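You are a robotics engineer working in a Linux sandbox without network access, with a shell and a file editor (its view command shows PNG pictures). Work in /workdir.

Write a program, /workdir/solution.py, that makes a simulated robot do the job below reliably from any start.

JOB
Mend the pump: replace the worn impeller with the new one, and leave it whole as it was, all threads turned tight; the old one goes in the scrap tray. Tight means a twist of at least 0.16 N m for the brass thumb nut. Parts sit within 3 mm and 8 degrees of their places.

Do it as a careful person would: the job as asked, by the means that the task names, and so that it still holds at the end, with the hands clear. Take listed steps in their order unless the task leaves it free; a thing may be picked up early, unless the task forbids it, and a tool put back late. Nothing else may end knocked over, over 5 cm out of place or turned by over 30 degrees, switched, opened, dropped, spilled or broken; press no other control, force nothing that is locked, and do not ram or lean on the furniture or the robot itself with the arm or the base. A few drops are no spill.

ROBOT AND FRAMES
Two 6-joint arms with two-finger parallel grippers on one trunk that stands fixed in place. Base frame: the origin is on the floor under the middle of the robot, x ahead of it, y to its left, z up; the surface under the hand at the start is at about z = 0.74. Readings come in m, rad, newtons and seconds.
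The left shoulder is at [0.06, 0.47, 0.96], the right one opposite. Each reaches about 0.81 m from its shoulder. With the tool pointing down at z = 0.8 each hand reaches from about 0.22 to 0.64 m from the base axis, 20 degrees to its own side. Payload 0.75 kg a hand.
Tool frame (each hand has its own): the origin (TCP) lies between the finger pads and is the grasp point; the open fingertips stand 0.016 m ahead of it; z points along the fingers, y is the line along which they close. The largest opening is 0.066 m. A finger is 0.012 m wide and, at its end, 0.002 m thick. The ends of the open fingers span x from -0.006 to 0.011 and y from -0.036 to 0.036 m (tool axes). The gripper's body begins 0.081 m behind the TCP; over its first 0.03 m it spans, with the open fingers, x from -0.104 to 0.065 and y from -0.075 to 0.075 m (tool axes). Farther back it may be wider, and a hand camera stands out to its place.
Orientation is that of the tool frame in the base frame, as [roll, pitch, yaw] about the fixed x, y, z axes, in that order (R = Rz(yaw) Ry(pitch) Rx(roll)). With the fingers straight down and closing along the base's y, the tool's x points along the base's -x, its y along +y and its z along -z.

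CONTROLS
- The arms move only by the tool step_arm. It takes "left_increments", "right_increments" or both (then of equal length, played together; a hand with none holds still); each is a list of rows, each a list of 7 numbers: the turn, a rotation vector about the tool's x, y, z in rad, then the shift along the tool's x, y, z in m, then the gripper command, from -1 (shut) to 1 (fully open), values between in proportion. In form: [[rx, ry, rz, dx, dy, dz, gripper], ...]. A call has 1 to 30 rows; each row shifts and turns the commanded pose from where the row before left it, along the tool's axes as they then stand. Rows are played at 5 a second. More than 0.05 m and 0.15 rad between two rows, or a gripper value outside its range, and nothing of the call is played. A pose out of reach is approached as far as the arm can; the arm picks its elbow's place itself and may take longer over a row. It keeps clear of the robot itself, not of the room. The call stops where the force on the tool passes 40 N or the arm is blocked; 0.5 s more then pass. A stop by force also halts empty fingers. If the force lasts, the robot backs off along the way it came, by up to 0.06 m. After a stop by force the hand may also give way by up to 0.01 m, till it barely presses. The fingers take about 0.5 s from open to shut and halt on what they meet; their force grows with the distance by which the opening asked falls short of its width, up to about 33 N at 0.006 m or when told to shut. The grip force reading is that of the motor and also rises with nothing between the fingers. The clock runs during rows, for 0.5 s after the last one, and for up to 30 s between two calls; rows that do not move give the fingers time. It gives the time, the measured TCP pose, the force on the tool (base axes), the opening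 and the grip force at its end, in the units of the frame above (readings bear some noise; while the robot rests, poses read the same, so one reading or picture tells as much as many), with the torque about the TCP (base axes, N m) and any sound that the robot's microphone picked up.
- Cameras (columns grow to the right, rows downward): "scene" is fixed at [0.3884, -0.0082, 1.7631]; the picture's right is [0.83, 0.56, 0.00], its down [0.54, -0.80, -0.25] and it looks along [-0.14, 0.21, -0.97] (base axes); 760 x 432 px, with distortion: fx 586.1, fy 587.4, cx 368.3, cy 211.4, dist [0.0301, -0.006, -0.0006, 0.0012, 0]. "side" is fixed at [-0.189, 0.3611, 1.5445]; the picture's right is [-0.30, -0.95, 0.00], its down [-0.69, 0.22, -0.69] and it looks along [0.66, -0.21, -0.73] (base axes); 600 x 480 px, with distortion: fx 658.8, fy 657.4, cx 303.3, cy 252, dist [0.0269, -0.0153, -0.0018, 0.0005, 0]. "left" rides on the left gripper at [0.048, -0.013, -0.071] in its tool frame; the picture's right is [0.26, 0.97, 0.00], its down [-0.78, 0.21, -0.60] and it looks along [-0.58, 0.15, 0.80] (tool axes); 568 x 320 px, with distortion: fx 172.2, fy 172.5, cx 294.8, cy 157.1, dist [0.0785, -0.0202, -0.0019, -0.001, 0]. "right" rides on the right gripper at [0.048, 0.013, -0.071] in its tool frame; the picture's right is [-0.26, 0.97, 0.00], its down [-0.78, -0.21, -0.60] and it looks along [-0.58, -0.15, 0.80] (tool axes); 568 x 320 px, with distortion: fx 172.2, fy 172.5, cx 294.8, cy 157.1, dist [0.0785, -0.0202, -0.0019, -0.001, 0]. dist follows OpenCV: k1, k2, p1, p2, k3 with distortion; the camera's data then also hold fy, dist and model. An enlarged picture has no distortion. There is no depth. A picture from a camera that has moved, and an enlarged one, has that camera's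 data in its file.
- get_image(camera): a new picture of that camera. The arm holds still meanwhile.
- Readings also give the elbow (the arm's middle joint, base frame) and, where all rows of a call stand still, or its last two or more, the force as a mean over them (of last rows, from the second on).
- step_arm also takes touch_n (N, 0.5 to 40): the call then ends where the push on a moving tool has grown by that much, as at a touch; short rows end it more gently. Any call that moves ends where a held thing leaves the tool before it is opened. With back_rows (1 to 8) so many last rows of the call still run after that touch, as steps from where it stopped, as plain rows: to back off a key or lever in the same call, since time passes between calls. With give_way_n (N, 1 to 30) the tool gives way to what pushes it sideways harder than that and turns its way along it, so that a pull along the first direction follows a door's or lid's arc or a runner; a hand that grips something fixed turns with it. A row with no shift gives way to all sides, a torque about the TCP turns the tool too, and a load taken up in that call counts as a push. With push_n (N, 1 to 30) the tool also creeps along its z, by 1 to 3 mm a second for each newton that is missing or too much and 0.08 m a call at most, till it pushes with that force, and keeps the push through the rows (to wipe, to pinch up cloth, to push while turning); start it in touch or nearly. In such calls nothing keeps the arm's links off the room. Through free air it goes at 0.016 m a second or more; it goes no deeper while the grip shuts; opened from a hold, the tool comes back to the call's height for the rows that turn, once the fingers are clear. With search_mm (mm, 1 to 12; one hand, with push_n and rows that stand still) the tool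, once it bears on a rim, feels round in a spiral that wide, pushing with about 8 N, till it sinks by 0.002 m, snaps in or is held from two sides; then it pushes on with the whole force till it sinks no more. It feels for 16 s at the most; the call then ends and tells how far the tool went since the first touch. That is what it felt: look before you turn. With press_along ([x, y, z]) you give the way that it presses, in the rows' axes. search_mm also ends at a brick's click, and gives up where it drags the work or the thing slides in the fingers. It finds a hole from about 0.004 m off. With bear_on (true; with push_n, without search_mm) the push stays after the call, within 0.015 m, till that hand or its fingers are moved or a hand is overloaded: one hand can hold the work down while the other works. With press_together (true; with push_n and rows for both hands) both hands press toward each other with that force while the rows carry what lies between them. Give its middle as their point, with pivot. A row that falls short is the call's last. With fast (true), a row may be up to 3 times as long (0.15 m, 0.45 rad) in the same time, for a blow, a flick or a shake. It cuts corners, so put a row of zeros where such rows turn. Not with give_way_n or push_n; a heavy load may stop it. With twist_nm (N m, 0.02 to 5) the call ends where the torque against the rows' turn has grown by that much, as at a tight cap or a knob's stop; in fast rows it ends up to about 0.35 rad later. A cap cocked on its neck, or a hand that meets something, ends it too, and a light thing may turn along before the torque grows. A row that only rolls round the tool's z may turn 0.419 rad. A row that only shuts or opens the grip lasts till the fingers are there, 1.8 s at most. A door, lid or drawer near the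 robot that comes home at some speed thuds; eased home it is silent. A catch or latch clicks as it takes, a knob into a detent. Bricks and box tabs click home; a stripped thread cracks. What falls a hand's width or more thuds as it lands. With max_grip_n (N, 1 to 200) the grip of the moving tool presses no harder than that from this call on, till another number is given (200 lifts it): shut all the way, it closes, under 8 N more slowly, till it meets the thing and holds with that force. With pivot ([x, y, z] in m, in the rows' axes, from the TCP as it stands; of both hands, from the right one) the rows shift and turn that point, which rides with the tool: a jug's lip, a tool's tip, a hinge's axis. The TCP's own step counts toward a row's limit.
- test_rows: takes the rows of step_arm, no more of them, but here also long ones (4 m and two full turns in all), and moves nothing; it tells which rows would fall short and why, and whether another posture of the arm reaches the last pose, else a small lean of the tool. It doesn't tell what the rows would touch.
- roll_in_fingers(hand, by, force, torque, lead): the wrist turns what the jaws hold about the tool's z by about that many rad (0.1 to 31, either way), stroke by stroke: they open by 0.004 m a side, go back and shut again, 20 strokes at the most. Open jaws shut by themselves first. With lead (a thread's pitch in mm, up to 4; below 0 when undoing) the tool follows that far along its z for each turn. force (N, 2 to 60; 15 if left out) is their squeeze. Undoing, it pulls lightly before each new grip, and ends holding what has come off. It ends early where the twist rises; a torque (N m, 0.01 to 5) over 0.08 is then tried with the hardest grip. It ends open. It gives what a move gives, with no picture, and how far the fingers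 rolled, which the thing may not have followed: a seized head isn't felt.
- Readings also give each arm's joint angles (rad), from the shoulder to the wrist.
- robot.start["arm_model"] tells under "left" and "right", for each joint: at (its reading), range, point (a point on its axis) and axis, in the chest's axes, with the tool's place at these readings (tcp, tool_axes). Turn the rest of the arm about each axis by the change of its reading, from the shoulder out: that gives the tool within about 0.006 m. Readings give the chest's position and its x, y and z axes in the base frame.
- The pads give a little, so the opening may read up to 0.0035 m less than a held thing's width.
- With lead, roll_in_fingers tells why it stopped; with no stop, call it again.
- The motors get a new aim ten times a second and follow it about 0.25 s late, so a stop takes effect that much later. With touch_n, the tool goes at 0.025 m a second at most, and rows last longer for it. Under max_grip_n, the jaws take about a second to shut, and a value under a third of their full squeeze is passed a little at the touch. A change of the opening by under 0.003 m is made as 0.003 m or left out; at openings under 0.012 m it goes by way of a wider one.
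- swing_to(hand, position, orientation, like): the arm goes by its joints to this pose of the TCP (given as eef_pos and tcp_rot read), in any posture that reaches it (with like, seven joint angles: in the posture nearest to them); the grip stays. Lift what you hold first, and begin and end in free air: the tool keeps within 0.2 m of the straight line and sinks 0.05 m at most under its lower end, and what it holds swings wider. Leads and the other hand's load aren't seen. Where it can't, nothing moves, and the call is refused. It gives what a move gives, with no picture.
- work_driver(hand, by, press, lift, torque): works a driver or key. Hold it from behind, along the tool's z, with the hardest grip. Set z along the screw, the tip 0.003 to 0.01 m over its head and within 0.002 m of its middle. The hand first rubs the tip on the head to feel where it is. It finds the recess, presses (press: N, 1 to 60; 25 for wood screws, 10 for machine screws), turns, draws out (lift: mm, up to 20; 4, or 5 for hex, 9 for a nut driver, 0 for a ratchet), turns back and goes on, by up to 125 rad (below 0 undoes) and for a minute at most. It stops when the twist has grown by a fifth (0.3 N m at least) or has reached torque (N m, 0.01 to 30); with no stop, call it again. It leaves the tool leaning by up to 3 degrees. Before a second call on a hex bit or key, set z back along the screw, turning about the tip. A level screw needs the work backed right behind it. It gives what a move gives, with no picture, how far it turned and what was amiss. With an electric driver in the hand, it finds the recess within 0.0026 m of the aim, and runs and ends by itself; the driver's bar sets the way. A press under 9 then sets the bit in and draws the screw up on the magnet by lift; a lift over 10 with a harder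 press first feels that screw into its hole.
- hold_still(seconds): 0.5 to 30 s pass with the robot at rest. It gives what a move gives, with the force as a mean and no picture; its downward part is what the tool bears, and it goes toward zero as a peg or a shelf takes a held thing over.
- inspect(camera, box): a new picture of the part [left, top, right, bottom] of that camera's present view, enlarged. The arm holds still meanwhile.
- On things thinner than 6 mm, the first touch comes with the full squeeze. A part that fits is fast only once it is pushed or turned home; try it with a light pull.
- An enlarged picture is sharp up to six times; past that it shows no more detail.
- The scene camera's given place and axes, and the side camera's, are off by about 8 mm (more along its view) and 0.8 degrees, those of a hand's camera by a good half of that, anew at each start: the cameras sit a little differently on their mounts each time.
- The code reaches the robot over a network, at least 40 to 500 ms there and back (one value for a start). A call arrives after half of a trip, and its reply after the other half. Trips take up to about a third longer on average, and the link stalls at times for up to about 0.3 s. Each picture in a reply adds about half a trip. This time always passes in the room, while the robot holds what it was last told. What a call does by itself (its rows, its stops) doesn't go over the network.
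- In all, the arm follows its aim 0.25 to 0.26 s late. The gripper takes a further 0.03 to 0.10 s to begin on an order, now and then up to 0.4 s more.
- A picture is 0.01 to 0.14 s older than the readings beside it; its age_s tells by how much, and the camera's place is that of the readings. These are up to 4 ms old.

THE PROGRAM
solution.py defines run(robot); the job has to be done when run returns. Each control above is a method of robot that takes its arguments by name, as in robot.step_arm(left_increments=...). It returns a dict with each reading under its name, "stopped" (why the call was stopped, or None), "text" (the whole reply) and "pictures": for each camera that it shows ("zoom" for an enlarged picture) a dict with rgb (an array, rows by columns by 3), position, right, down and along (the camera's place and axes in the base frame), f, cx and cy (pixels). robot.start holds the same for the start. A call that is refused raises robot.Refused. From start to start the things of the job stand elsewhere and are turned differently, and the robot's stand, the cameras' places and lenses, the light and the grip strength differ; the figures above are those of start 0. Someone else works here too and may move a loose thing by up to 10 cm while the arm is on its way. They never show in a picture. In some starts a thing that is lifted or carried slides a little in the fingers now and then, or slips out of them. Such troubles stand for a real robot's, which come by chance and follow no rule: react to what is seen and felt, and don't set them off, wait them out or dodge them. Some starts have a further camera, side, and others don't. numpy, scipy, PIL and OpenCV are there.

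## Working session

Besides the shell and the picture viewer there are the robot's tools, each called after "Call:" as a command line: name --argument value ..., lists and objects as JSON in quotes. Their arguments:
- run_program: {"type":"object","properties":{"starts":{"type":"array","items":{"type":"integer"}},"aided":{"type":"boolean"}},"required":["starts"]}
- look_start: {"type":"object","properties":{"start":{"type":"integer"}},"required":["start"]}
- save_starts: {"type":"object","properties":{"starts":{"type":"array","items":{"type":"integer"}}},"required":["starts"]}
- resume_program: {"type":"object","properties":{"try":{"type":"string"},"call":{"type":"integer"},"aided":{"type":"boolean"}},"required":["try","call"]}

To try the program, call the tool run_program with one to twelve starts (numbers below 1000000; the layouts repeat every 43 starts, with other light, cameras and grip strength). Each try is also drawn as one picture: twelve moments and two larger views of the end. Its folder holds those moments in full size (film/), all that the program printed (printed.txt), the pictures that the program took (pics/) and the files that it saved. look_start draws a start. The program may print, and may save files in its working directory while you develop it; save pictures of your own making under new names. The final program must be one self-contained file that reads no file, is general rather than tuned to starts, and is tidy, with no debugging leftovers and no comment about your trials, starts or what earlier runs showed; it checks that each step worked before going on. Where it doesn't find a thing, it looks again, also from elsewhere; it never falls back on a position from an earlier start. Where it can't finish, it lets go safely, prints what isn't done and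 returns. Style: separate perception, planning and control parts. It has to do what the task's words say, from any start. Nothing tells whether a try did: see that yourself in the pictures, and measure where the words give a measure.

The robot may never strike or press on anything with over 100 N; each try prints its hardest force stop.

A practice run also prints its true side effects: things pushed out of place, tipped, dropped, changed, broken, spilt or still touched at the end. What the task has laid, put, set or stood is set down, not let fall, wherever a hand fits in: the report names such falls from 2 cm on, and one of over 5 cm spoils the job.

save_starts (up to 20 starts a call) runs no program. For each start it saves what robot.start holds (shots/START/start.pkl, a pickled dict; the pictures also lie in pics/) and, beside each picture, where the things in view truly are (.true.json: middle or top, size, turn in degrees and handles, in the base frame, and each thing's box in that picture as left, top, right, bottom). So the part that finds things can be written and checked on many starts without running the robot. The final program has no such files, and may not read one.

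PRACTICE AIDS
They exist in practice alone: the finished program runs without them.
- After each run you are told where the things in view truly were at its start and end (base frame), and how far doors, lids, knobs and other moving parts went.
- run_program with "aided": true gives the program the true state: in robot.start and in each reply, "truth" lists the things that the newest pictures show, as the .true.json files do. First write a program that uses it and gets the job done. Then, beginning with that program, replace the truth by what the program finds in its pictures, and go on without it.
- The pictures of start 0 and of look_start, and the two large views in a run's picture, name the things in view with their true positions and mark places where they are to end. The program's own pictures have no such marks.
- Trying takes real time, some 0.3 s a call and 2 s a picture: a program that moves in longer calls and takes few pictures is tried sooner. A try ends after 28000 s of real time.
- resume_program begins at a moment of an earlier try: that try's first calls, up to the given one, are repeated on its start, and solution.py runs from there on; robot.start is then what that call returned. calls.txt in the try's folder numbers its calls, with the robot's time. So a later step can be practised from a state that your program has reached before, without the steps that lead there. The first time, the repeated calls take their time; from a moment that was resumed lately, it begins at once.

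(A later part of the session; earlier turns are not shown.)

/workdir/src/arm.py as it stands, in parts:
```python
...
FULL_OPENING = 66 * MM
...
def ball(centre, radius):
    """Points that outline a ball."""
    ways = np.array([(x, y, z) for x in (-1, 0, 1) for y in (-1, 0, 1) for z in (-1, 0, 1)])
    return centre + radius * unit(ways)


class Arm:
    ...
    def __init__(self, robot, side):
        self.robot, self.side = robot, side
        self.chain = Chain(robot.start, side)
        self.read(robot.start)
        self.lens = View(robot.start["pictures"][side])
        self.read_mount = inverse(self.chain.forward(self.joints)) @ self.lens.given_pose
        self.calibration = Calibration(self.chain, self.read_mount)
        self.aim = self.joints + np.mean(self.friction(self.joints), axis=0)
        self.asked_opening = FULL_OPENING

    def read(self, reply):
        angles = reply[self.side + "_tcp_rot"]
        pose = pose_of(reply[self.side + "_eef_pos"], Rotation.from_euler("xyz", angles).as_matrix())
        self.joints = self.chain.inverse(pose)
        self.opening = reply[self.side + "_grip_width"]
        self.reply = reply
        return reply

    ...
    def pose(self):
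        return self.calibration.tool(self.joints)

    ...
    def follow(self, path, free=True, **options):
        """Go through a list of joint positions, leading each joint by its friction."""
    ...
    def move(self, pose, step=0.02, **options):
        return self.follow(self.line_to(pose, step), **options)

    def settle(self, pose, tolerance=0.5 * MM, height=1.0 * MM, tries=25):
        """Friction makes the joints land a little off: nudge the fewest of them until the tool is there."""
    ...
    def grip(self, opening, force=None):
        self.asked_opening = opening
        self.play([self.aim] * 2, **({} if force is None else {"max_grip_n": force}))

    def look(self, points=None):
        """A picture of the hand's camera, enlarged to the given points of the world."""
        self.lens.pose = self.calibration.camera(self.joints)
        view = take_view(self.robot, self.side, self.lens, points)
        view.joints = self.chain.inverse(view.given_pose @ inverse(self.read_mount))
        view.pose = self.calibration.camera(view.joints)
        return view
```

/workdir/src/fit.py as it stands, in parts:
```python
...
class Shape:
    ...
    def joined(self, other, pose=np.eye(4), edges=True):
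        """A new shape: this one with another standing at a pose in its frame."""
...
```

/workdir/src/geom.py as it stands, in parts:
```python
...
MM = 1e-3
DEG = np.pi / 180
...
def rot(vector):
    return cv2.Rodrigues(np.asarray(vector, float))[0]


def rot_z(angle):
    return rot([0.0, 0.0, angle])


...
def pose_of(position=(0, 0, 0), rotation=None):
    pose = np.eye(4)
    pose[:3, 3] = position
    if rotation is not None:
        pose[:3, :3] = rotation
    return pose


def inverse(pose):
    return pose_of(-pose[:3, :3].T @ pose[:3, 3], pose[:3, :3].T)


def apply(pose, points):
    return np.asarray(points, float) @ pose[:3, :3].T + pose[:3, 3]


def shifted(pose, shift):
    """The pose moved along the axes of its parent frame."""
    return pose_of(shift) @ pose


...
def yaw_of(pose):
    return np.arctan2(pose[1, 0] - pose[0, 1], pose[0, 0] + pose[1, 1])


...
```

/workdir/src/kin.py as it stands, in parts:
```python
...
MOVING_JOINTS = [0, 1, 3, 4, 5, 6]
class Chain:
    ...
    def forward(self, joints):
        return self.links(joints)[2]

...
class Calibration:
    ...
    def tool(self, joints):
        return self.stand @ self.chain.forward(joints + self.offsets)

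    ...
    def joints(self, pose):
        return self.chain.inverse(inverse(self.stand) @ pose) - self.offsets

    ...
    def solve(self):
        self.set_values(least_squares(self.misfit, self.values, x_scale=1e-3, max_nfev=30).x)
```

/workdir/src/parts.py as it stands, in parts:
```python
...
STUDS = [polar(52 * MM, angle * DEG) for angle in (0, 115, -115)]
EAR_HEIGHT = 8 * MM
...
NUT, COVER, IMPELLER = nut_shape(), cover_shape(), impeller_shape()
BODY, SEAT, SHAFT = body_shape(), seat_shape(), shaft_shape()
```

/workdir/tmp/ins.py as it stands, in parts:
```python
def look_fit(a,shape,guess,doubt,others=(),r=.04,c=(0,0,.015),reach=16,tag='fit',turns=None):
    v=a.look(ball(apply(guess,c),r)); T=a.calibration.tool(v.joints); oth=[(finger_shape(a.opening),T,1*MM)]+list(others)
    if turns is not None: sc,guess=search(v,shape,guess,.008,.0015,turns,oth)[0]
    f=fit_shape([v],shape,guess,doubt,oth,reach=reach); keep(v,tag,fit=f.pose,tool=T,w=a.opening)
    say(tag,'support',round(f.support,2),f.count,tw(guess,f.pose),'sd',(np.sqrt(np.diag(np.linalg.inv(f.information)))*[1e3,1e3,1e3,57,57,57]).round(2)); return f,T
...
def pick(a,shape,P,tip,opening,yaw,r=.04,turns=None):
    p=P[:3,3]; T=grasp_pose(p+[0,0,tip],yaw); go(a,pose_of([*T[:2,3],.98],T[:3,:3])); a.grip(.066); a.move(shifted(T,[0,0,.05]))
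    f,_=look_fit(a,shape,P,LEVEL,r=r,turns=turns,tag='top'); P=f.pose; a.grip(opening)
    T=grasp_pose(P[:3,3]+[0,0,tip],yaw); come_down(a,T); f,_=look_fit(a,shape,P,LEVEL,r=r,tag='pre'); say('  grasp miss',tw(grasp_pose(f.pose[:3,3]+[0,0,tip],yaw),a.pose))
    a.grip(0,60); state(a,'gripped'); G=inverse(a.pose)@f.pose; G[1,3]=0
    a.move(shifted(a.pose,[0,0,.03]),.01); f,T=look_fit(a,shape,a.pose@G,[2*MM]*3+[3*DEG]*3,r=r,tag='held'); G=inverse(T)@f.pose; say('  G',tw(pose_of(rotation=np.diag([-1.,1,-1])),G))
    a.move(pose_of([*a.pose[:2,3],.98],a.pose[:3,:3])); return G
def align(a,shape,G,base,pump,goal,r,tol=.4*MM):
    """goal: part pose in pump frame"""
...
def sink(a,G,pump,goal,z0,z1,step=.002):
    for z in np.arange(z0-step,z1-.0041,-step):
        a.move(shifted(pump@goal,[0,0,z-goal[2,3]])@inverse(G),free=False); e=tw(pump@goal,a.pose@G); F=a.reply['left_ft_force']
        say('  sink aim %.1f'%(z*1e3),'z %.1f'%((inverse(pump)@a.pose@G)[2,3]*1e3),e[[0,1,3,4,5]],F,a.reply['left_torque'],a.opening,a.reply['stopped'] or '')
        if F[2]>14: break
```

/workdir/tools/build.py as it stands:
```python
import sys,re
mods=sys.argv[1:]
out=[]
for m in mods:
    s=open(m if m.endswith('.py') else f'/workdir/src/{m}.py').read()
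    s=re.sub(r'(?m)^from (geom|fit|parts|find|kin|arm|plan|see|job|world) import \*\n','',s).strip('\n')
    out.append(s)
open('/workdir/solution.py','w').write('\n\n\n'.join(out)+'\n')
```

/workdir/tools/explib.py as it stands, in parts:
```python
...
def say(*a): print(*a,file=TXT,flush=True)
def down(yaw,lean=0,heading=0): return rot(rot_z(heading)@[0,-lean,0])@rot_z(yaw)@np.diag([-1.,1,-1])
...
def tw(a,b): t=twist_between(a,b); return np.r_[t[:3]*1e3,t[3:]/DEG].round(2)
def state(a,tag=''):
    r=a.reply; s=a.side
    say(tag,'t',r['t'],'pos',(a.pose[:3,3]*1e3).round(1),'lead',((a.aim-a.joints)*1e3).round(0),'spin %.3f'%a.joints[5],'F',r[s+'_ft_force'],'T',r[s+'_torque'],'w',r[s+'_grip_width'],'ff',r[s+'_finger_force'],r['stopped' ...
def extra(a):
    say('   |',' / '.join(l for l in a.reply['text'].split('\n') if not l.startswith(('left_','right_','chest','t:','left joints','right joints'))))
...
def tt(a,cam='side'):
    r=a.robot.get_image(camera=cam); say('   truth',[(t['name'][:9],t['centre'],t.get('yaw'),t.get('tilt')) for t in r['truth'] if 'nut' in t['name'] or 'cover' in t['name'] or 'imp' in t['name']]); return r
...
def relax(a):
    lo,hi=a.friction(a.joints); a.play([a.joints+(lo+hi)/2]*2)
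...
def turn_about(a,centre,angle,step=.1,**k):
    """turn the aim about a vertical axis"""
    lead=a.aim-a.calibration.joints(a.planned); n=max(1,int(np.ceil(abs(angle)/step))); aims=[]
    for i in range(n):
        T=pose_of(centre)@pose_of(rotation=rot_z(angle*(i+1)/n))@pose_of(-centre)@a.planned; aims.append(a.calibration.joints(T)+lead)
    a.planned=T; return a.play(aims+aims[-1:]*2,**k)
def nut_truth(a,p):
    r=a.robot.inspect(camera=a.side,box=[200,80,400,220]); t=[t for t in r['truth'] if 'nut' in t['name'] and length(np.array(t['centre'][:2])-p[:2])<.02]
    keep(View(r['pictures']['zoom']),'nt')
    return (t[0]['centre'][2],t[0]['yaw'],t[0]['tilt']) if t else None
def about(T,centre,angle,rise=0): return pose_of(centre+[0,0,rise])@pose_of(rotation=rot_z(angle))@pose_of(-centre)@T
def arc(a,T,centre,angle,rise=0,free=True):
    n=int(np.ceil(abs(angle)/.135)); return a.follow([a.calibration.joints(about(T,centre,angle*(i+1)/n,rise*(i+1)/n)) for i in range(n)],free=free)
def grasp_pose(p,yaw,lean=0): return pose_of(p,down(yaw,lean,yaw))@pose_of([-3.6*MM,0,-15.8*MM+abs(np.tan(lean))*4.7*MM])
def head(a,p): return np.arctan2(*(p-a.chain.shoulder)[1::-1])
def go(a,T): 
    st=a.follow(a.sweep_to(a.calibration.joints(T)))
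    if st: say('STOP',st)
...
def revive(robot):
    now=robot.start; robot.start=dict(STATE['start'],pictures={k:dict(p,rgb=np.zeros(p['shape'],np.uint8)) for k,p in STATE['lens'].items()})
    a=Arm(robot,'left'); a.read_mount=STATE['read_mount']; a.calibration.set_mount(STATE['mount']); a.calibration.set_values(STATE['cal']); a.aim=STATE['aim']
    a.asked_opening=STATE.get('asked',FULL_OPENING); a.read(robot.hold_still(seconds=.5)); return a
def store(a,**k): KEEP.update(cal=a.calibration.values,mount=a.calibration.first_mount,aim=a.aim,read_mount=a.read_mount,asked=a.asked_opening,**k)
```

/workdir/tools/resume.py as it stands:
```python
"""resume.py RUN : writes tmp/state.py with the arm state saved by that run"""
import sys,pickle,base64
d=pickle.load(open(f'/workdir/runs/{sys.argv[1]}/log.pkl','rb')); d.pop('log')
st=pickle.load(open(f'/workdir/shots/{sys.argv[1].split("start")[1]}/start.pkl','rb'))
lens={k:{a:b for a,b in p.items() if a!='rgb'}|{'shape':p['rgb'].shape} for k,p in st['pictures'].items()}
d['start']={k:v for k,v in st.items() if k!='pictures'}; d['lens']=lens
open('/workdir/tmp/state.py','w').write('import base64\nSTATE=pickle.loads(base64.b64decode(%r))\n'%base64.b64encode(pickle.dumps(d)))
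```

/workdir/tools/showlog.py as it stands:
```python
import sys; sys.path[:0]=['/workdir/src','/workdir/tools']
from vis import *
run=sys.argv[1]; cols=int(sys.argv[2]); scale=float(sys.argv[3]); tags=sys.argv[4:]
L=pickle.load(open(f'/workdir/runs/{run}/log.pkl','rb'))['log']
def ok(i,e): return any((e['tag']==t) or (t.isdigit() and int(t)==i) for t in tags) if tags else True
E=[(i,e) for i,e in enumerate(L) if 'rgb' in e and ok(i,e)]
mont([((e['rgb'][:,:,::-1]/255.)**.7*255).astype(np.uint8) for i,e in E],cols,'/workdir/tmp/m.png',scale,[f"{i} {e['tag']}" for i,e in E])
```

```bash
cd /workdir && cut -c1-220 runs/017_start7/log.txt; python tools/showlog.py 017_start7 3 0.8 held base after in
```

```text
top support 0.76 668 [-0.24  0.69  1.65 -0.02 -0.09 -1.54] sd [0.06 0.05 0.2  0.16 0.17 0.18]
pre support 0.73 542 [-0.    0.2   0.01  0.07 -0.07  0.01] sd [0.07 0.05 0.16 0.17 0.18 0.23]
  grasp miss [ 0.28 -0.83  0.55 -0.34 -0.09  0.  ]
gripped t 973.2 pos [434.4 259.8 775.1] lead [ -1. -14.  -3.  -0.   1.  -1.] spin 0.008 F [0.2, 0.3, -0.3] T [0.11, 0.1, 0.0] w 0.0174 ff 33.4 
held support 0.74 484 [-0.39 -0.4   0.47 -0.04 -0.08 -0.04] sd [0.07 0.06 0.17 0.19 0.21 0.24]
  G [   4.69    0.1    33.37   -0.39   -0.16 -107.8 ]
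held support 0.75 479 [-0.24 -0.69  0.39 -0.21  0.04 -0.29] sd [0.07 0.06 0.17 0.21 0.22 0.24]
base support 0.79 614 [ 0.6  -0.13  0.34  0.03  0.    0.04] sd [0.05 0.06 0.13 0.15 0.11 0.1 ]
  align [-0.69 -1.01  1.21 -0.72  0.22 -0.4 ]
held support 0.75 485 [-0.37 -0.4   0.19  0.03  0.05 -0.41] sd [0.06 0.06 0.17 0.2  0.22 0.24]
base support 0.77 611 [-0.09  0.08 -0.27  0.01  0.01  0.01] sd [0.05 0.06 0.14 0.15 0.11 0.1 ]
  align [-1.4  -1.39  0.47 -0.31  0.99 -0.67]
held support 0.74 485 [-0.3  -0.31  0.17  0.04  0.01 -0.17] sd [0.07 0.06 0.18 0.2  0.22 0.25]
base support 0.78 601 [-0.1   0.06  0.11 -0.01 -0.02  0.01] sd [0.05 0.06 0.13 0.16 0.15 0.1 ]
  align [-0.09 -1.44 -0.35 -0.32  0.45 -0.05]
  sink aim 24.0 z 27.0 [ 1.28 -2.2  -0.29 -0.57 -0.01] [8.5, -11.5, -3.4] [0.15, 0.0, -0.03] 0.0175 
  sink aim 22.0 z 22.9 [-0.54 -0.7  -0.33 -0.15  0.02] [1.3, -1.3, 4.4] [0.16, 0.21, 0.05] 0.0175 
  sink aim 20.0 z 21.0 [ 0.96 -0.34 -0.    0.16 -0.01] [-12.0, 13.0, -0.6] [-0.14, -0.18, 0.0] 0.0175 
  sink aim 18.0 z 21.0 [ 0.92 -0.36 -0.04 -0.42  0.05] [10.2, -11.2, 1.7] [0.35, 0.36, 0.03] 0.0175 
  sink aim 16.0 z 16.2 [ 0.78  0.26 -0.24 -0.08  0.08] [-4.5, 5.0, 2.1] [0.03, 0.1, 0.02] 0.0175 
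  sink aim 14.0 z 16.1 [ 0.89 -0.13 -0.23 -0.08  0.08] [-13.3, 16.9, 0.0] [-0.16, -0.1, 0.02] 0.0175 
  sink aim 12.0 z 11.6 [ 0.29 -0.05  0.4  -0.27  0.02] [-3.5, 4.8, 2.6] [0.21, 0.23, 0.08] 0.0175 
  sink aim 10.0 z 10.0 [ 0.47  0.09 -0.1  -0.13  0.15] [9.1, -12.2, -3.1] [0.38, 0.15, 0.05] 0.0175 
  sink aim 8.0 z 8.6 [ 0.53 -0.17 -0.23 -0.15  0.05] [-1.7, 2.8, 4.2] [0.24, 0.25, 0.1] 0.0175 
  sink aim 6.0 z 8.1 [ 0.67 -0.26 -0.25 -0.21  0.  ] [-0.8, 0.2, 6.8] [0.37, 0.36, 0.11] 0.0175 
  sink aim 4.0 z 3.8 [ 0.46 -0.05 -0.09 -0.15  0.1 ] [0.0, 0.3, 5.6] [0.27, 0.31, -0.01] 0.0175 
  sink aim 2.0 z 3.5 [ 0.48  0.03  0.02 -0.18 -0.01] [0.8, 1.7, 10.2] [0.27, 0.3, 0.08] 0.0175 
  sink aim -0.0 z 3.4 [ 0.76 -0.21 -0.31 -0.08  0.1 ] [-0.4, -0.5, 17.3] [0.56, 0.29, 0.06] 0.0175 
in support 0.74 486 [-0.5   0.08  0.44  0.43  0.82 -0.4 ] sd [0.07 0.06 0.17 0.2  0.22 0.24]
after support 0.77 660 [ 0.42 -0.57  1.49 -0.1  -0.34 -0.21] sd [0.06 0.05 0.19 0.17 0.18 0.19]
   truth [('new impel', [0.379, 0.1, 0.861], -91.0, 0), ('black pum', [0.398, 0.414, 0.768], -49.0, 0), ('brass thu', [0.269, 0.277, 0.756], 160.0, 0), ('brass thu', [0.271, 0.339, 0.756], 171.0, 0), ('brass thu', [0.271
top support 0.74 965 [ 3.36  3.63  0.9   0.06  0.06 -0.  ] sd [0.07 0.07 0.15 0.12 0.11 0.08]
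pre support 0.74 658 [ 0.08  0.55  0.11  0.12 -0.17  0.05] sd [0.07 0.08 0.14 0.13 0.13 0.1 ]
  grasp miss [-0.76 -0.32 -0.63 -0.09 -0.06 -0.  ]
gripped t 1119.5 pos [404.4 417.5 796.3] lead [ -1. -12.  -3.   5.  -1.  -4.] spin 0.020 F [0.7, -0.8, 0.1] T [-0.11, 0.19, 0.02] w 0.0312 ff 32.7 
held support 0.74 632 [ 0.23  0.01  0.45 -0.04 -0.27 -0.06] sd [0.08 0.08 0.15 0.14 0.15 0.1 ]
  G [  2.84   0.27  55.04  -0.18  -0.37 -49.3 ]
held support 0.71 630 [-0.51 -0.76  0.07 -0.03  0.02  0.14] sd [0.08 0.08 0.15 0.14 0.15 0.1 ]
base support 0.82 126 [ 0.2  -0.16  0.03  0.    0.01 -0.  ] sd [0.18 0.17 0.27 0.29 0.29 0.3 ]
  align [-0.89 -0.66  0.68 -0.26  0.47 -0.07]
held support 0.71 631 [-0.6  -0.69  0.1   0.03  0.02  0.07] sd [0.08 0.08 0.15 0.14 0.15 0.1 ]
base support 0.81 124 [-0.05  0.08 -0.1   0.    0.02  0.  ] sd [0.18 0.17 0.27 0.29 0.29 0.3 ]
  align [-0.95 -0.66  0.81 -0.28  0.46 -0.05]
held support 0.7 630 [-0.6  -0.57  0.15  0.08 -0.05  0.07] sd [0.08 0.08 0.15 0.14 0.15 0.1 ]
base support 0.82 124 [ 0.04 -0.02  0.12  0.01  0.01 -0.  ] sd [0.18 0.17 0.27 0.29 0.29 0.3 ]
  align [-0.99 -0.6   0.86 -0.24  0.39 -0.04]
  sink aim 20.0 z 20.5 [ 0.14 -0.29 -0.15 -0.06  0.02] [2.5, -1.5, 4.1] [0.25, 0.25, 0.05] 0.0312 
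  sink aim 18.0 z 18.2 [-0.02  0.09 -0.06  0.    0.04] [1.8, -1.4, 3.1] [0.28, 0.22, 0.0] 0.0312 
  sink aim 16.0 z 14.8 [ 0.02  0.11 -0.05 -0.    0.08] [1.3, -2.7, 3.8] [0.29, 0.22, -0.02] 0.0312 
  sink aim 14.0 z 11.2 [ 0.02  0.87  0.48 -0.01 -0.08] [-2.0, 4.2, 0.3] [0.22, 0.16, 0.0] 0.0312 
  sink aim 12.0 z 11.3 [-0.01  0.12  0.15  0.17 -0.25] [5.3, -8.1, -4.1] [0.05, -0.11, -0.01] 0.0312 
  sink aim 10.0 z 8.9 [ 0.2   0.07 -0.14 -0.1  -0.12] [12.2, -13.9, -2.3] [0.27, 0.19, 0.03] 0.0312 
  sink aim 8.0 z 8.2 [ 0.2   0.15 -0.03 -0.02  0.21] [-5.6, 8.3, 0.8] [0.09, 0.13, -0.02] 0.0312 
  sink aim 6.0 z 5.1 [-0.1   0.38  0.17 -0.    0.06] [1.6, -2.3, 3.3] [0.28, 0.19, 0.05] 0.0312 
  sink aim 4.0 z 3.0 [-0.15  0.49  0.16 -0.02 -0.14] [1.1, -2.6, 4.3] [0.28, 0.22, 0.07] 0.0312 
  sink aim 2.0 z 1.6 [ 0.48  0.09  0.05 -0.12  0.12] [0.9, -1.8, 3.8] [0.3, 0.21, -0.01] 0.0312 
  sink aim -0.0 z 0.4 [ 0.21  0.25 -0.13  0.17  0.29] [-4.9, 5.0, 3.5] [0.2, -0.18, -0.03] 0.0312 
  sink aim -2.0 z 0.1 [ 0.48  0.33  0.1  -0.01  0.06] [-0.2, 1.6, 7.3] [0.03, 0.53, -0.01] 0.0312 
  sink aim -4.0 z 0.0 [ 0.71  0.3   0.05 -0.13  0.02] [5.4, -5.7, 16.8] [0.34, 0.49, 0.13] 0.0312 
in support 0.68 630 [-0.25 -0.66 -0.21 -0.03 -0.01  0.17] sd [0.08 0.08 0.15 0.14 0.15 0.1 ]
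after support 0.69 917 [ 0.7  -0.58 -0.01 -0.    0.07  0.06] sd [0.06 0.06 0.13 0.12 0.11 0.08]
   truth [('new impel', [0.379, 0.1, 0.861], -91.0, 0), ('black pum', [0.375, 0.1, 0.872], -90.0, 0), ('brass thu', [0.269, 0.277, 0.756], 160.0, 0), ('brass thu', [0.271, 0.339, 0.756], 171.0, 0), ('brass thu', [0.271, 
```

View /workdir/tmp/m.png

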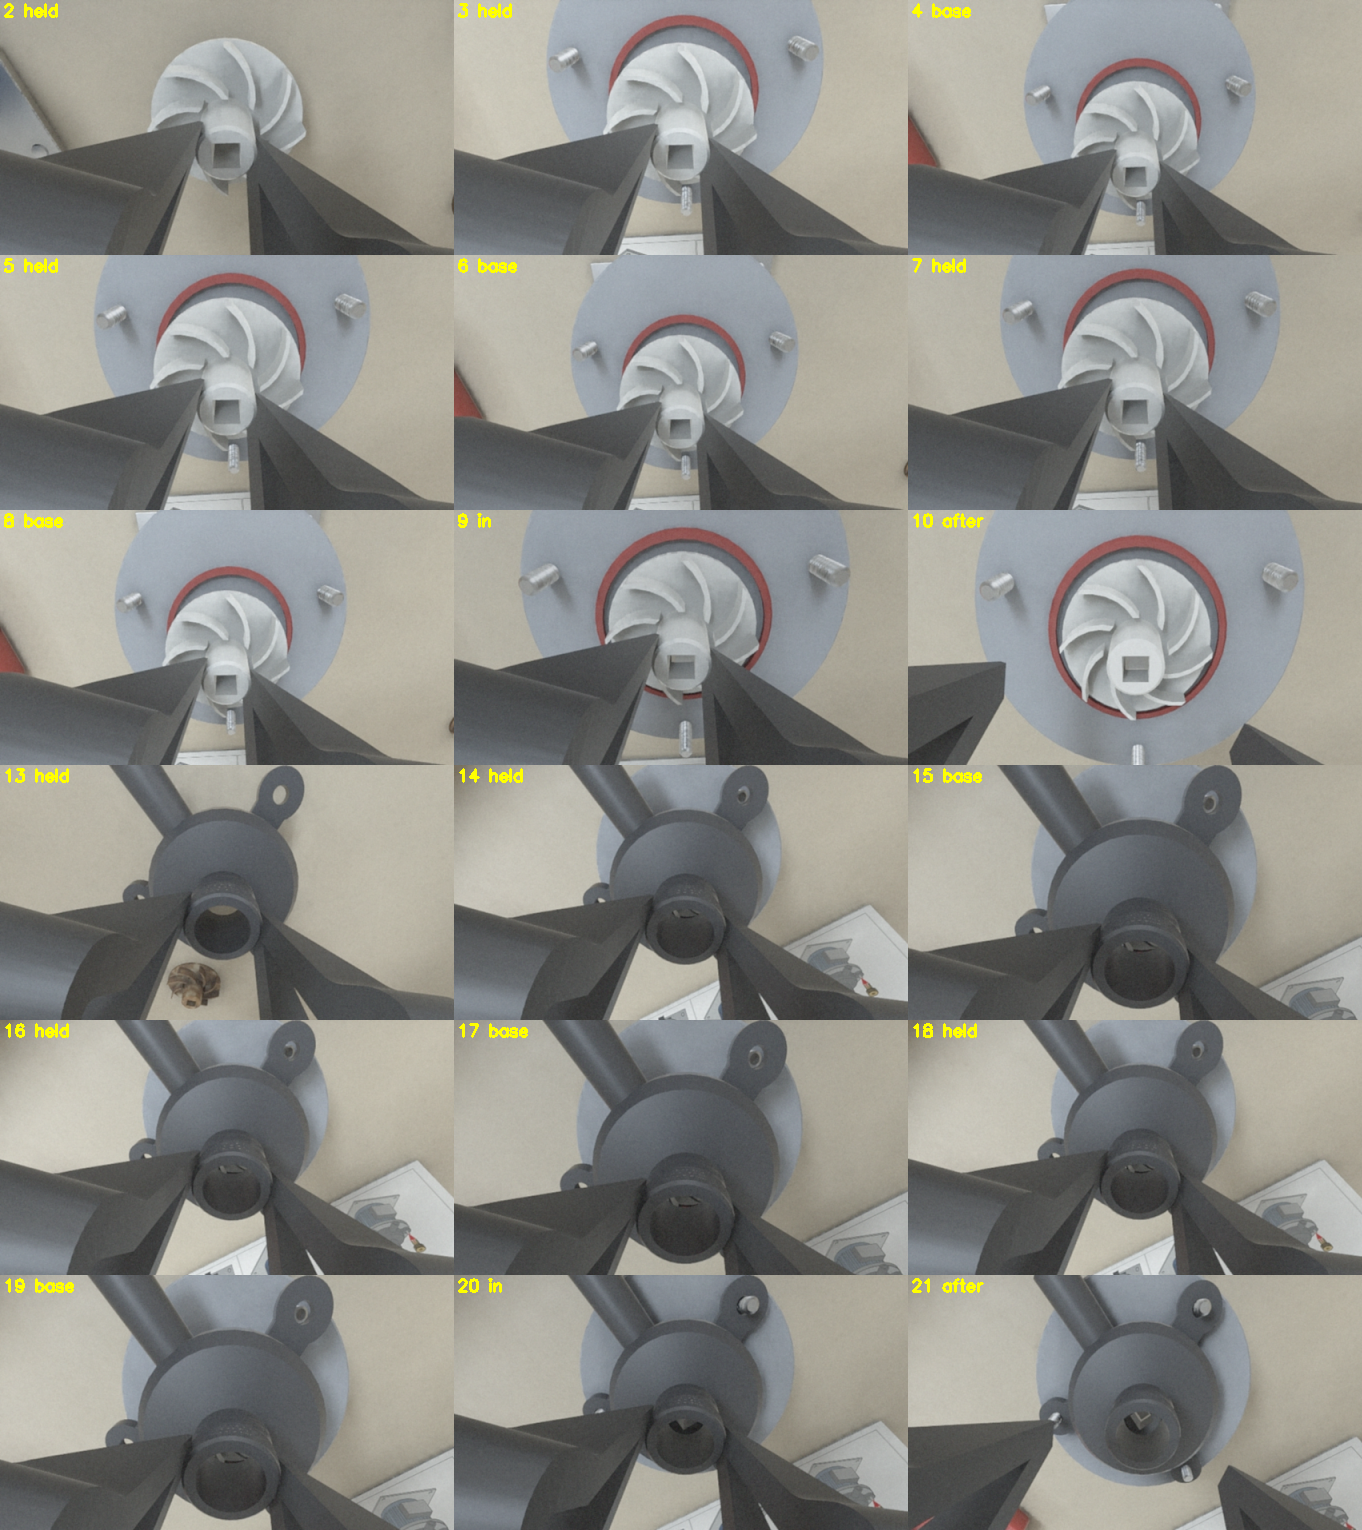

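```bash
cd /workdir && cat > tmp/e10.py <<'E'
def main(robot):
    a=revive(robot); c=np.array([.379,.1,.844]); h=head(a,c)
    r=robot.inspect(camera='left',box=[100,50,400,250]); say(r.keys(),r['text']); say({k:v for k,v in r['pictures']['zoom'].items() if k!='rgb'})
    r=robot.get_image(camera='left'); say(r.keys(),r['text']); say({k:v for k,v in r['pictures']['left'].items() if k!='rgb'})
    say(robot.hold_still(seconds=.5)['text'])
    rng=np.random.default_rng(0)
    for i in range(12):
        a.move(pose_of(c+[0,0,.13]+rng.normal(size=3)*.005,down(h+(i//4)*1.2))); 
        if i%2: relax(a)
        q0=a.joints; r0=a.reply; v=a.look(ball(c,.05)); a.read(robot.hold_still(seconds=.5)); v2=a.look(ball(c,.05))
        say(i,((v.joints-q0)*1e3).round(1),((a.joints-q0)*1e3).round(1),((v2.joints-a.joints)*1e3).round(1),tw(a.pose,a.calibration.tool(v2.joints)),((np.array(a.reply['left_joint angles'])[MOVING_JOINTS]-a.joints)*1e3).round(1), tw(a.read_mount,inverse(a.chain.forward(a.joints))@v2.given_pose))
    store(a)
E
python tools/resume.py 017_start7 && python tools/build.py geom fit parts find kin arm tools/explib.py tmp/state.py tmp/ins.py tmp/e10.py; tail -1 runs/017_start7/calls.txt
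```

```text
613 1196.1 s step_arm
```

Call:
resume_program --try "017_start7" --call 613 --aided true

```text
start 7: the program ran to its end; ended at 1243 s after 58 calls; force stops 0; side effects: none; picture: runs/018_start7/film.png
truly, at the start (base frame, m): new impeller middle [0.43, 0.262, 0.754], turned -102.0 degrees; black pump cover middle [0.374, 0.1, 0.872], turned -90.0 degrees; brass thumb nut middle [0.431, 0.1, 0.868], turned -90.0 degrees; brass thumb nut middle [0.357, 0.147, 0.868], turned -90.0 degrees; brass thumb nut middle [0.357, 0.053, 0.868], turned -90.0 degrees; worn impeller middle [0.379, 0.1, 0.861], turned -90.0 degrees; pump scrap top [0.389, -0.2, 0.744], turned -90.0 degrees; scrap tray middle [0.389, -0.2, 0.757], turned -90.0 degrees
truly, at the end (base frame, m): new impeller middle [0.379, 0.1, 0.861], turned -91.0 degrees; black pump cover middle [0.375, 0.1, 0.872], turned -90.0 degrees; brass thumb nut middle [0.269, 0.277, 0.756], turned 160.0 degrees; brass thumb nut middle [0.271, 0.339, 0.756], turned 171.0 degrees; brass thumb nut middle [0.271, 0.397, 0.756], turned -176.0 degrees; worn impeller middle [0.522, 0.399, 0.754], turned -99.0 degrees; pump scrap top [0.389, -0.2, 0.744], turned -90.0 degrees; spa pump leaflet middle [0.664, 0.044, 0.873], turned -87.0 degrees; scrap tray middle [0.389, -0.2, 0.757], turned -90.0 degrees
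```

```bash
cd /workdir && cut -c1-420 runs/018_start7/log.txt
```

```text
dict_keys(['stopped', 'text', '1.64 times; it has an f, cx and cy of its own', 'truth', 'pictures']) 1.64 times; it has an f, cx and cy of its own
{'position': array([0.337 , 0.1196, 1.0296]), 'right': array([0.5923, 0.8034, 0.0613]), 'down': array([ 0.5979, -0.4893,  0.6349]), 'along': array([ 0.5401, -0.3395, -0.7701]), 'f': 283.0, 'cx': 349.6, 'cy': 169.8, 'age_s': 0.018}
dict_keys(['stopped', 'text', 'taken', 'truth', 'pictures']) taken
{'position': array([0.337 , 0.1196, 1.0297]), 'right': array([0.5922, 0.8034, 0.0612]), 'down': array([ 0.5978, -0.4891,  0.6351]), 'along': array([ 0.5402, -0.3396, -0.77  ]), 'f': 172.2, 'cx': 294.8, 'cy': 157.1, 'fy': 172.5, 'dist': array([ 0.0785, -0.0202, -0.0019, -0.001 ,  0.    ]), 'model': 'radial', 'age_s': 0.029}
t: 1199.0
left_eef_pos: [0.3836, 0.0916, 0.9625]
left_tcp_rot: [3.07, 0.034, 2.244]
left_ft_force: [2.0, -2.1, -5.5]
left_mean force: [1.77, -2.14, -5.81]
left_torque: [-0.17, -0.22, -0.06]
left_grip_width: 0.0659
left_finger_force: 0.0
left_joint angles: [0.892, 0.489, 0.0, 1.201, -0.073, 1.421, 0.005]
left_elbow: [0.1811, 0.3189, 1.1969]
right_eef_pos: [0.246, -0.4508, 1.0524]
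right_tcp_rot: [3.136, 0.028, -3.14]
right_ft_force: [-0.2, 0.3, -0.1]
right_mean force: [0.13, 0.43, -0.08]
right_torque: [0.0, -0.03, 0.0]
right_grip_width: 0.0659
right_finger_force: 0.0
right_joint angles: [0.099, -0.592, 0.0, 2.129, 0.003, 1.578, 0.098]
right_elbow: [-0.0569, -0.4821, 1.2419]
chest position: [0.0, -0.0, 0.9599]
chest axes: [[1.0, 0.0, 0.0], [0.0, 1.0, 0.0], [0.0, 0.0, 1.0]]
0 [ 2.6  0.7 -2.1 -1.2  2.3  2.3] [ 0.9 -0.8 -1.3 -0.   1.2  0.8] [ 1.9  1.5 -2.3 -1.2  1.1  1.3] [-0.31 -0.67 -0.03  0.06 -0.04 -0.03] [-1.1  0.4 -1.7  0.2  0.7 -1.5] [-0.34 -0.74 -0.03 -0.07  0.01  0.03]
1 [ 2.8  0.7 -1.7 -1.5  1.3  2.9] [-0.1 -0.3  0.5  0.  -0.2 -0.1] [ 2.9  1.1 -2.4 -1.5  1.8  3. ] [-0.77 -0.87  0.14  0.08 -0.04 -0.  ] [ 1.7  0.5  0.3 -0.9  2.   1.1] [-0.24 -1.25 -0.23 -0.08  0.02 -0.  ]
2 [ 2.1  1.  -1.6 -0.3  2.3  1.9] [-0.3 -0.6  0.7  0.  -0.1 -0.3] [ 2.1  0.8 -1.3 -0.4  1.9  2.1] [-0.74 -0.56  0.02  0.07  0.03  0.  ] [ 0.5  0.4 -1.  -0.   1.7 -0.8] [-0.06 -0.95 -0.15 -0.02  0.07 -0.  ]
3 [ 2.   2.1 -3.3 -1.2  2.1  1.3] [ 0.1  0.7 -2.5  0.   1.8 -0. ] [ 1.9  1.3 -2.2 -1.3  0.9  1.3] [-0.3  -0.68  0.01  0.05 -0.06 -0.04] [ 0.5 -0.9  1.1 -0.6 -0.5 -1.2] [-0.34 -0.73 -0.04 -0.07 -0.01  0.04]
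4 [-0.  -1.1  1.4 -0.1 -1.5 -0.3] [ 0.8 -1.3  1.6 -1.7 -1.6  2.1] [-0.7 -0.5  0.2  1.6 -0.1 -1.7] [-0.    0.05  0.16 -0.07  0.06 -0.04] [-0.7  0.4 -1.2  0.8  0.5 -2.3] [-0.11  0.15 -0.21  0.04  0.08  0.04]
5 [ 0.5 -1.   1.4  0.1 -1.1 -0.8] [ 0.5  0.6 -1.9  0.   1.4  0.4] [-0.  -1.7  2.9  0.1 -1.9 -1.2] [-0.2   0.22 -0.02 -0.04 -0.02 -0.07] [-0.5  0.2  0.7  0.6  0.  -2.1] [ 0.15  0.38  0.01  0.04 -0.01  0.07]
6 [-1.2 -1.7  2.4  1.7 -0.3 -2.1] [-0.3 -0.7  0.4  0.   0.2 -0.3] [-1.2 -1.9  2.8  1.8 -0.8 -1.9] [-0.15  0.53  0.1  -0.06  0.08 -0.03] [-1.1  0.6  0.1  0.2  0.2 -1.6] [-0.15  0.63 -0.15  0.03  0.1   0.03]
7 [-0.4 -1.   0.5  1.5  0.1 -1.1] [-0.2  0.2 -1.   0.   0.8 -0.2] [-0.4 -1.2  0.9  1.6 -0.4 -1. ] [-0.17  0.02  0.32 -0.09  0.04 -0.03] [-0.6  0.2  0.1  2.   0.3 -1.7] [ 0.04  0.19 -0.39  0.07  0.07  0.03]
8 [ 0.4 -6.5 11.6  0.5 -6.9  0.1] [ 0.  -0.6  0.6 -0.  -0.   0. ] [ 0.1 -6.7 11.7  0.5 -7.1  0.1] [-0.97  0.92 -0.21 -0.11 -0.06  0.  ] [-0.1 -0.6  0.3  0.4  0.2 -1. ] [-1.    1.13  0.05  0.06  0.11  0.02]
9 [-1.  -6.3 10.6  2.6 -6.1 -0.7] [-0.6  0.4 -1.1  1.5  2.  -0.8] [-0.4 -7.2 12.1  1.1 -7.8  0.1] [-0.84  1.   -0.12 -0.16 -0.06  0.04] [-1.1 -0.8  1.4  0.4 -0.8 -0.7] [-1.17  0.95 -0.07  0.06  0.16 -0.02]
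10 [-0.3 -5.9  9.6  1.1 -5.5 -0.1] [ 0.3 -0.5  0.5 -0.   0.   0.3] [-0.3 -6.6 10.7  1.1 -6.2 -0.3] [-0.88  0.96 -0.01 -0.13 -0.03  0.01] [-0.7 -0.3 -0.8  1.  -0.8 -0.9] [-1.09  0.97 -0.14  0.03  0.13  0.01]
11 [-0.3 -5.3  9.3  2.  -5.8 -1.4] [-0.2  0.2 -0.7  0.   0.5 -0.2] [-0.3 -5.3  9.4  2.1 -6.  -1.4] [-0.84  0.58 -0.19 -0.16  0.02 -0.05] [ 0.8  0.2  0.5  1.2 -0.4 -1.6] [-0.74  0.92  0.03 -0.02  0.16  0.07]
```

```bash
cd /workdir && python - <<'E'
s=open('src/arm.py').read()
s=s.replace('''        view.joints = self.chain.inverse(view.given_pose @ inverse(self.read_mount))
''','''        view.joints = self.joints_in(view)
''')
s=s.replace('''        self.asked_opening = FULL_OPENING
''','''        self.asked_opening = FULL_OPENING
        self.pairs = [(np.eye(3), np.zeros(3))][:0]
''')
s+='''
    def joints_in(self, view):
        """The joints at the moment of a picture. Its given place differs from the readings by two fixed shifts."""
        read, given = self.chain.forward(self.joints), view.given_pose @ inverse(self.read_mount)
        self.pairs.append((np.c_[read[:3, :3], np.eye(3)], given[:3, 3] - read[:3, 3]))
        terms, gaps = map(np.concatenate, zip(*self.pairs))
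        shifts = np.linalg.solve(terms.T @ terms + 0.01 * np.eye(6), terms.T @ gaps)
        return self.chain.inverse(shifted(given, -self.pairs[-1][0] @ shifts))
'''
s=s.replace("[(np.eye(3), np.zeros(3))][:0]","[]")
open('src/arm.py','w').write(s)
E
cat > tmp/e11.py <<'E'
def Tt(a): return -a.pose[:3,2]@np.array(a.reply[a.side+'_torque'])
def main(robot):
    a=revive(robot); pump=pose_of([.379,.1,.844]); c=pump[:3,3]; base=BODY.joined(COVER).joined(SEAT)
    a.move(shifted(a.pose,[0,0,.02]))
    for k,(p,st) in enumerate((((.269,.277,.74),1),((.271,.339,.74),0),((.271,.397,.74),2))):
        n=pose_of(p); G=pick(a,NUT,n,.022,.034,head(a,n[:3,3]),r=.03); G=pose_of(G[:3,3],rot(np.cross([0,0,-1],G[:3,2]))@np.diag([-1.,1,-1]))
        top=apply(pump,STUDS[st]); h=head(a,top); y=h+2.75
        goal=pose_of(STUDS[st]+[0,0,.022],rot_z(y))
        go(a,shifted(pump@goal@inverse(G),[0,0,.07])); a.move(shifted(pump@goal@inverse(G),[0,0,.015]))
        G,pump1=align(a,NUT,G,base,pump,goal,.03)
        sink(a,G,pump1,goal,.022,.012); f,T=look_fit(a,NUT,a.pose@G,[1*MM]*3+[2*DEG]*3,tag='in',r=.03); say('nut at',tw(pump1@pose_of(STUDS[st]),f.pose),nut_truth(a,top))
        centre=apply(pump1,STUDS[st]); S=315*DEG; relax(a)
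        T=grasp_pose(centre+[0,0,(inverse(pump1)@f.pose)[2,3]+.022],y)
        for i in range(9):
            if i: a.grip(0,60)
            w=a.opening; P=a.pose; N=int(np.ceil(S/.135))
            stop=a.follow([a.calibration.joints(about(P,centre,-S*(j+1)/N,-.0011*(j+1)/N)) for j in range(N)],free=False,twist_nm=.15)
            state(a,'stroke %d w0 %.1f turned %.0f Tt %.2f'%(i,w*1e3,(yaw_of(P@inverse(a.pose))%(2*np.pi))/DEG,Tt(a))); say('     ',nut_truth(a,top))
            if stop:
                extra(a); a.planned=a.pose
                for j in range(6):
                    turn_about(a,centre,-.05); state(a,'step Tt %.2f'%Tt(a)); say('     ',nut_truth(a,top))
                    if Tt(a)>.33: break
                break
            relax(a); a.grip(.032); T=shifted(T,[0,0,-.0011]); arc(a,about(T,centre,-S),centre,S); a.settle(T,.8*MM); relax(a)
        relax(a); a.grip(.032); a.move(shifted(a.pose,[0,0,.03]),.01); a.move(shifted(a.pose,[0,0,.05])); tt(a)
        base=base.joined(NUT,pose_of(STUDS[st]+[0,0,EAR_HEIGHT]))
    store(a)
E
python tools/resume.py 018_start7 && python tools/build.py geom fit parts find kin arm tools/explib.py tmp/state.py tmp/ins.py tmp/e11.py; tail -1 runs/018_start7/calls.txt
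```

```text
671 1242.9 s inspect
```

Call:
resume_program --try "018_start7" --call 671 --aided true

```text
start 7: the program ran to its end; ended at 2136 s after 446 calls; force stops 0; side effects: none; picture: runs/019_start7/film.png
truly, at the start (base frame, m): new impeller middle [0.43, 0.262, 0.754], turned -102.0 degrees; black pump cover middle [0.374, 0.1, 0.872], turned -90.0 degrees; brass thumb nut middle [0.431, 0.1, 0.868], turned -90.0 degrees; brass thumb nut middle [0.357, 0.147, 0.868], turned -90.0 degrees; brass thumb nut middle [0.357, 0.053, 0.868], turned -90.0 degrees; worn impeller middle [0.379, 0.1, 0.861], turned -90.0 degrees; pump scrap top [0.389, -0.2, 0.744], turned -90.0 degrees; scrap tray middle [0.389, -0.2, 0.757], turned -90.0 degrees
truly, at the end (base frame, m): new impeller middle [0.379, 0.1, 0.861], turned -91.0 degrees; black pump cover middle [0.375, 0.1, 0.872], turned -90.0 degrees; brass thumb nut middle [0.357, 0.147, 0.868], turned -71.0 degrees; brass thumb nut middle [0.431, 0.1, 0.868], turned -70.0 degrees; brass thumb nut middle [0.357, 0.053, 0.868], turned -83.0 degrees; worn impeller middle [0.522, 0.399, 0.754], turned -99.0 degrees; pump scrap top [0.389, -0.2, 0.744], turned -90.0 degrees; spa pump leaflet middle [0.664, 0.044, 0.873], turned -87.0 degrees; scrap tray middle [0.389, -0.2, 0.757], turned -90.0 degrees
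```

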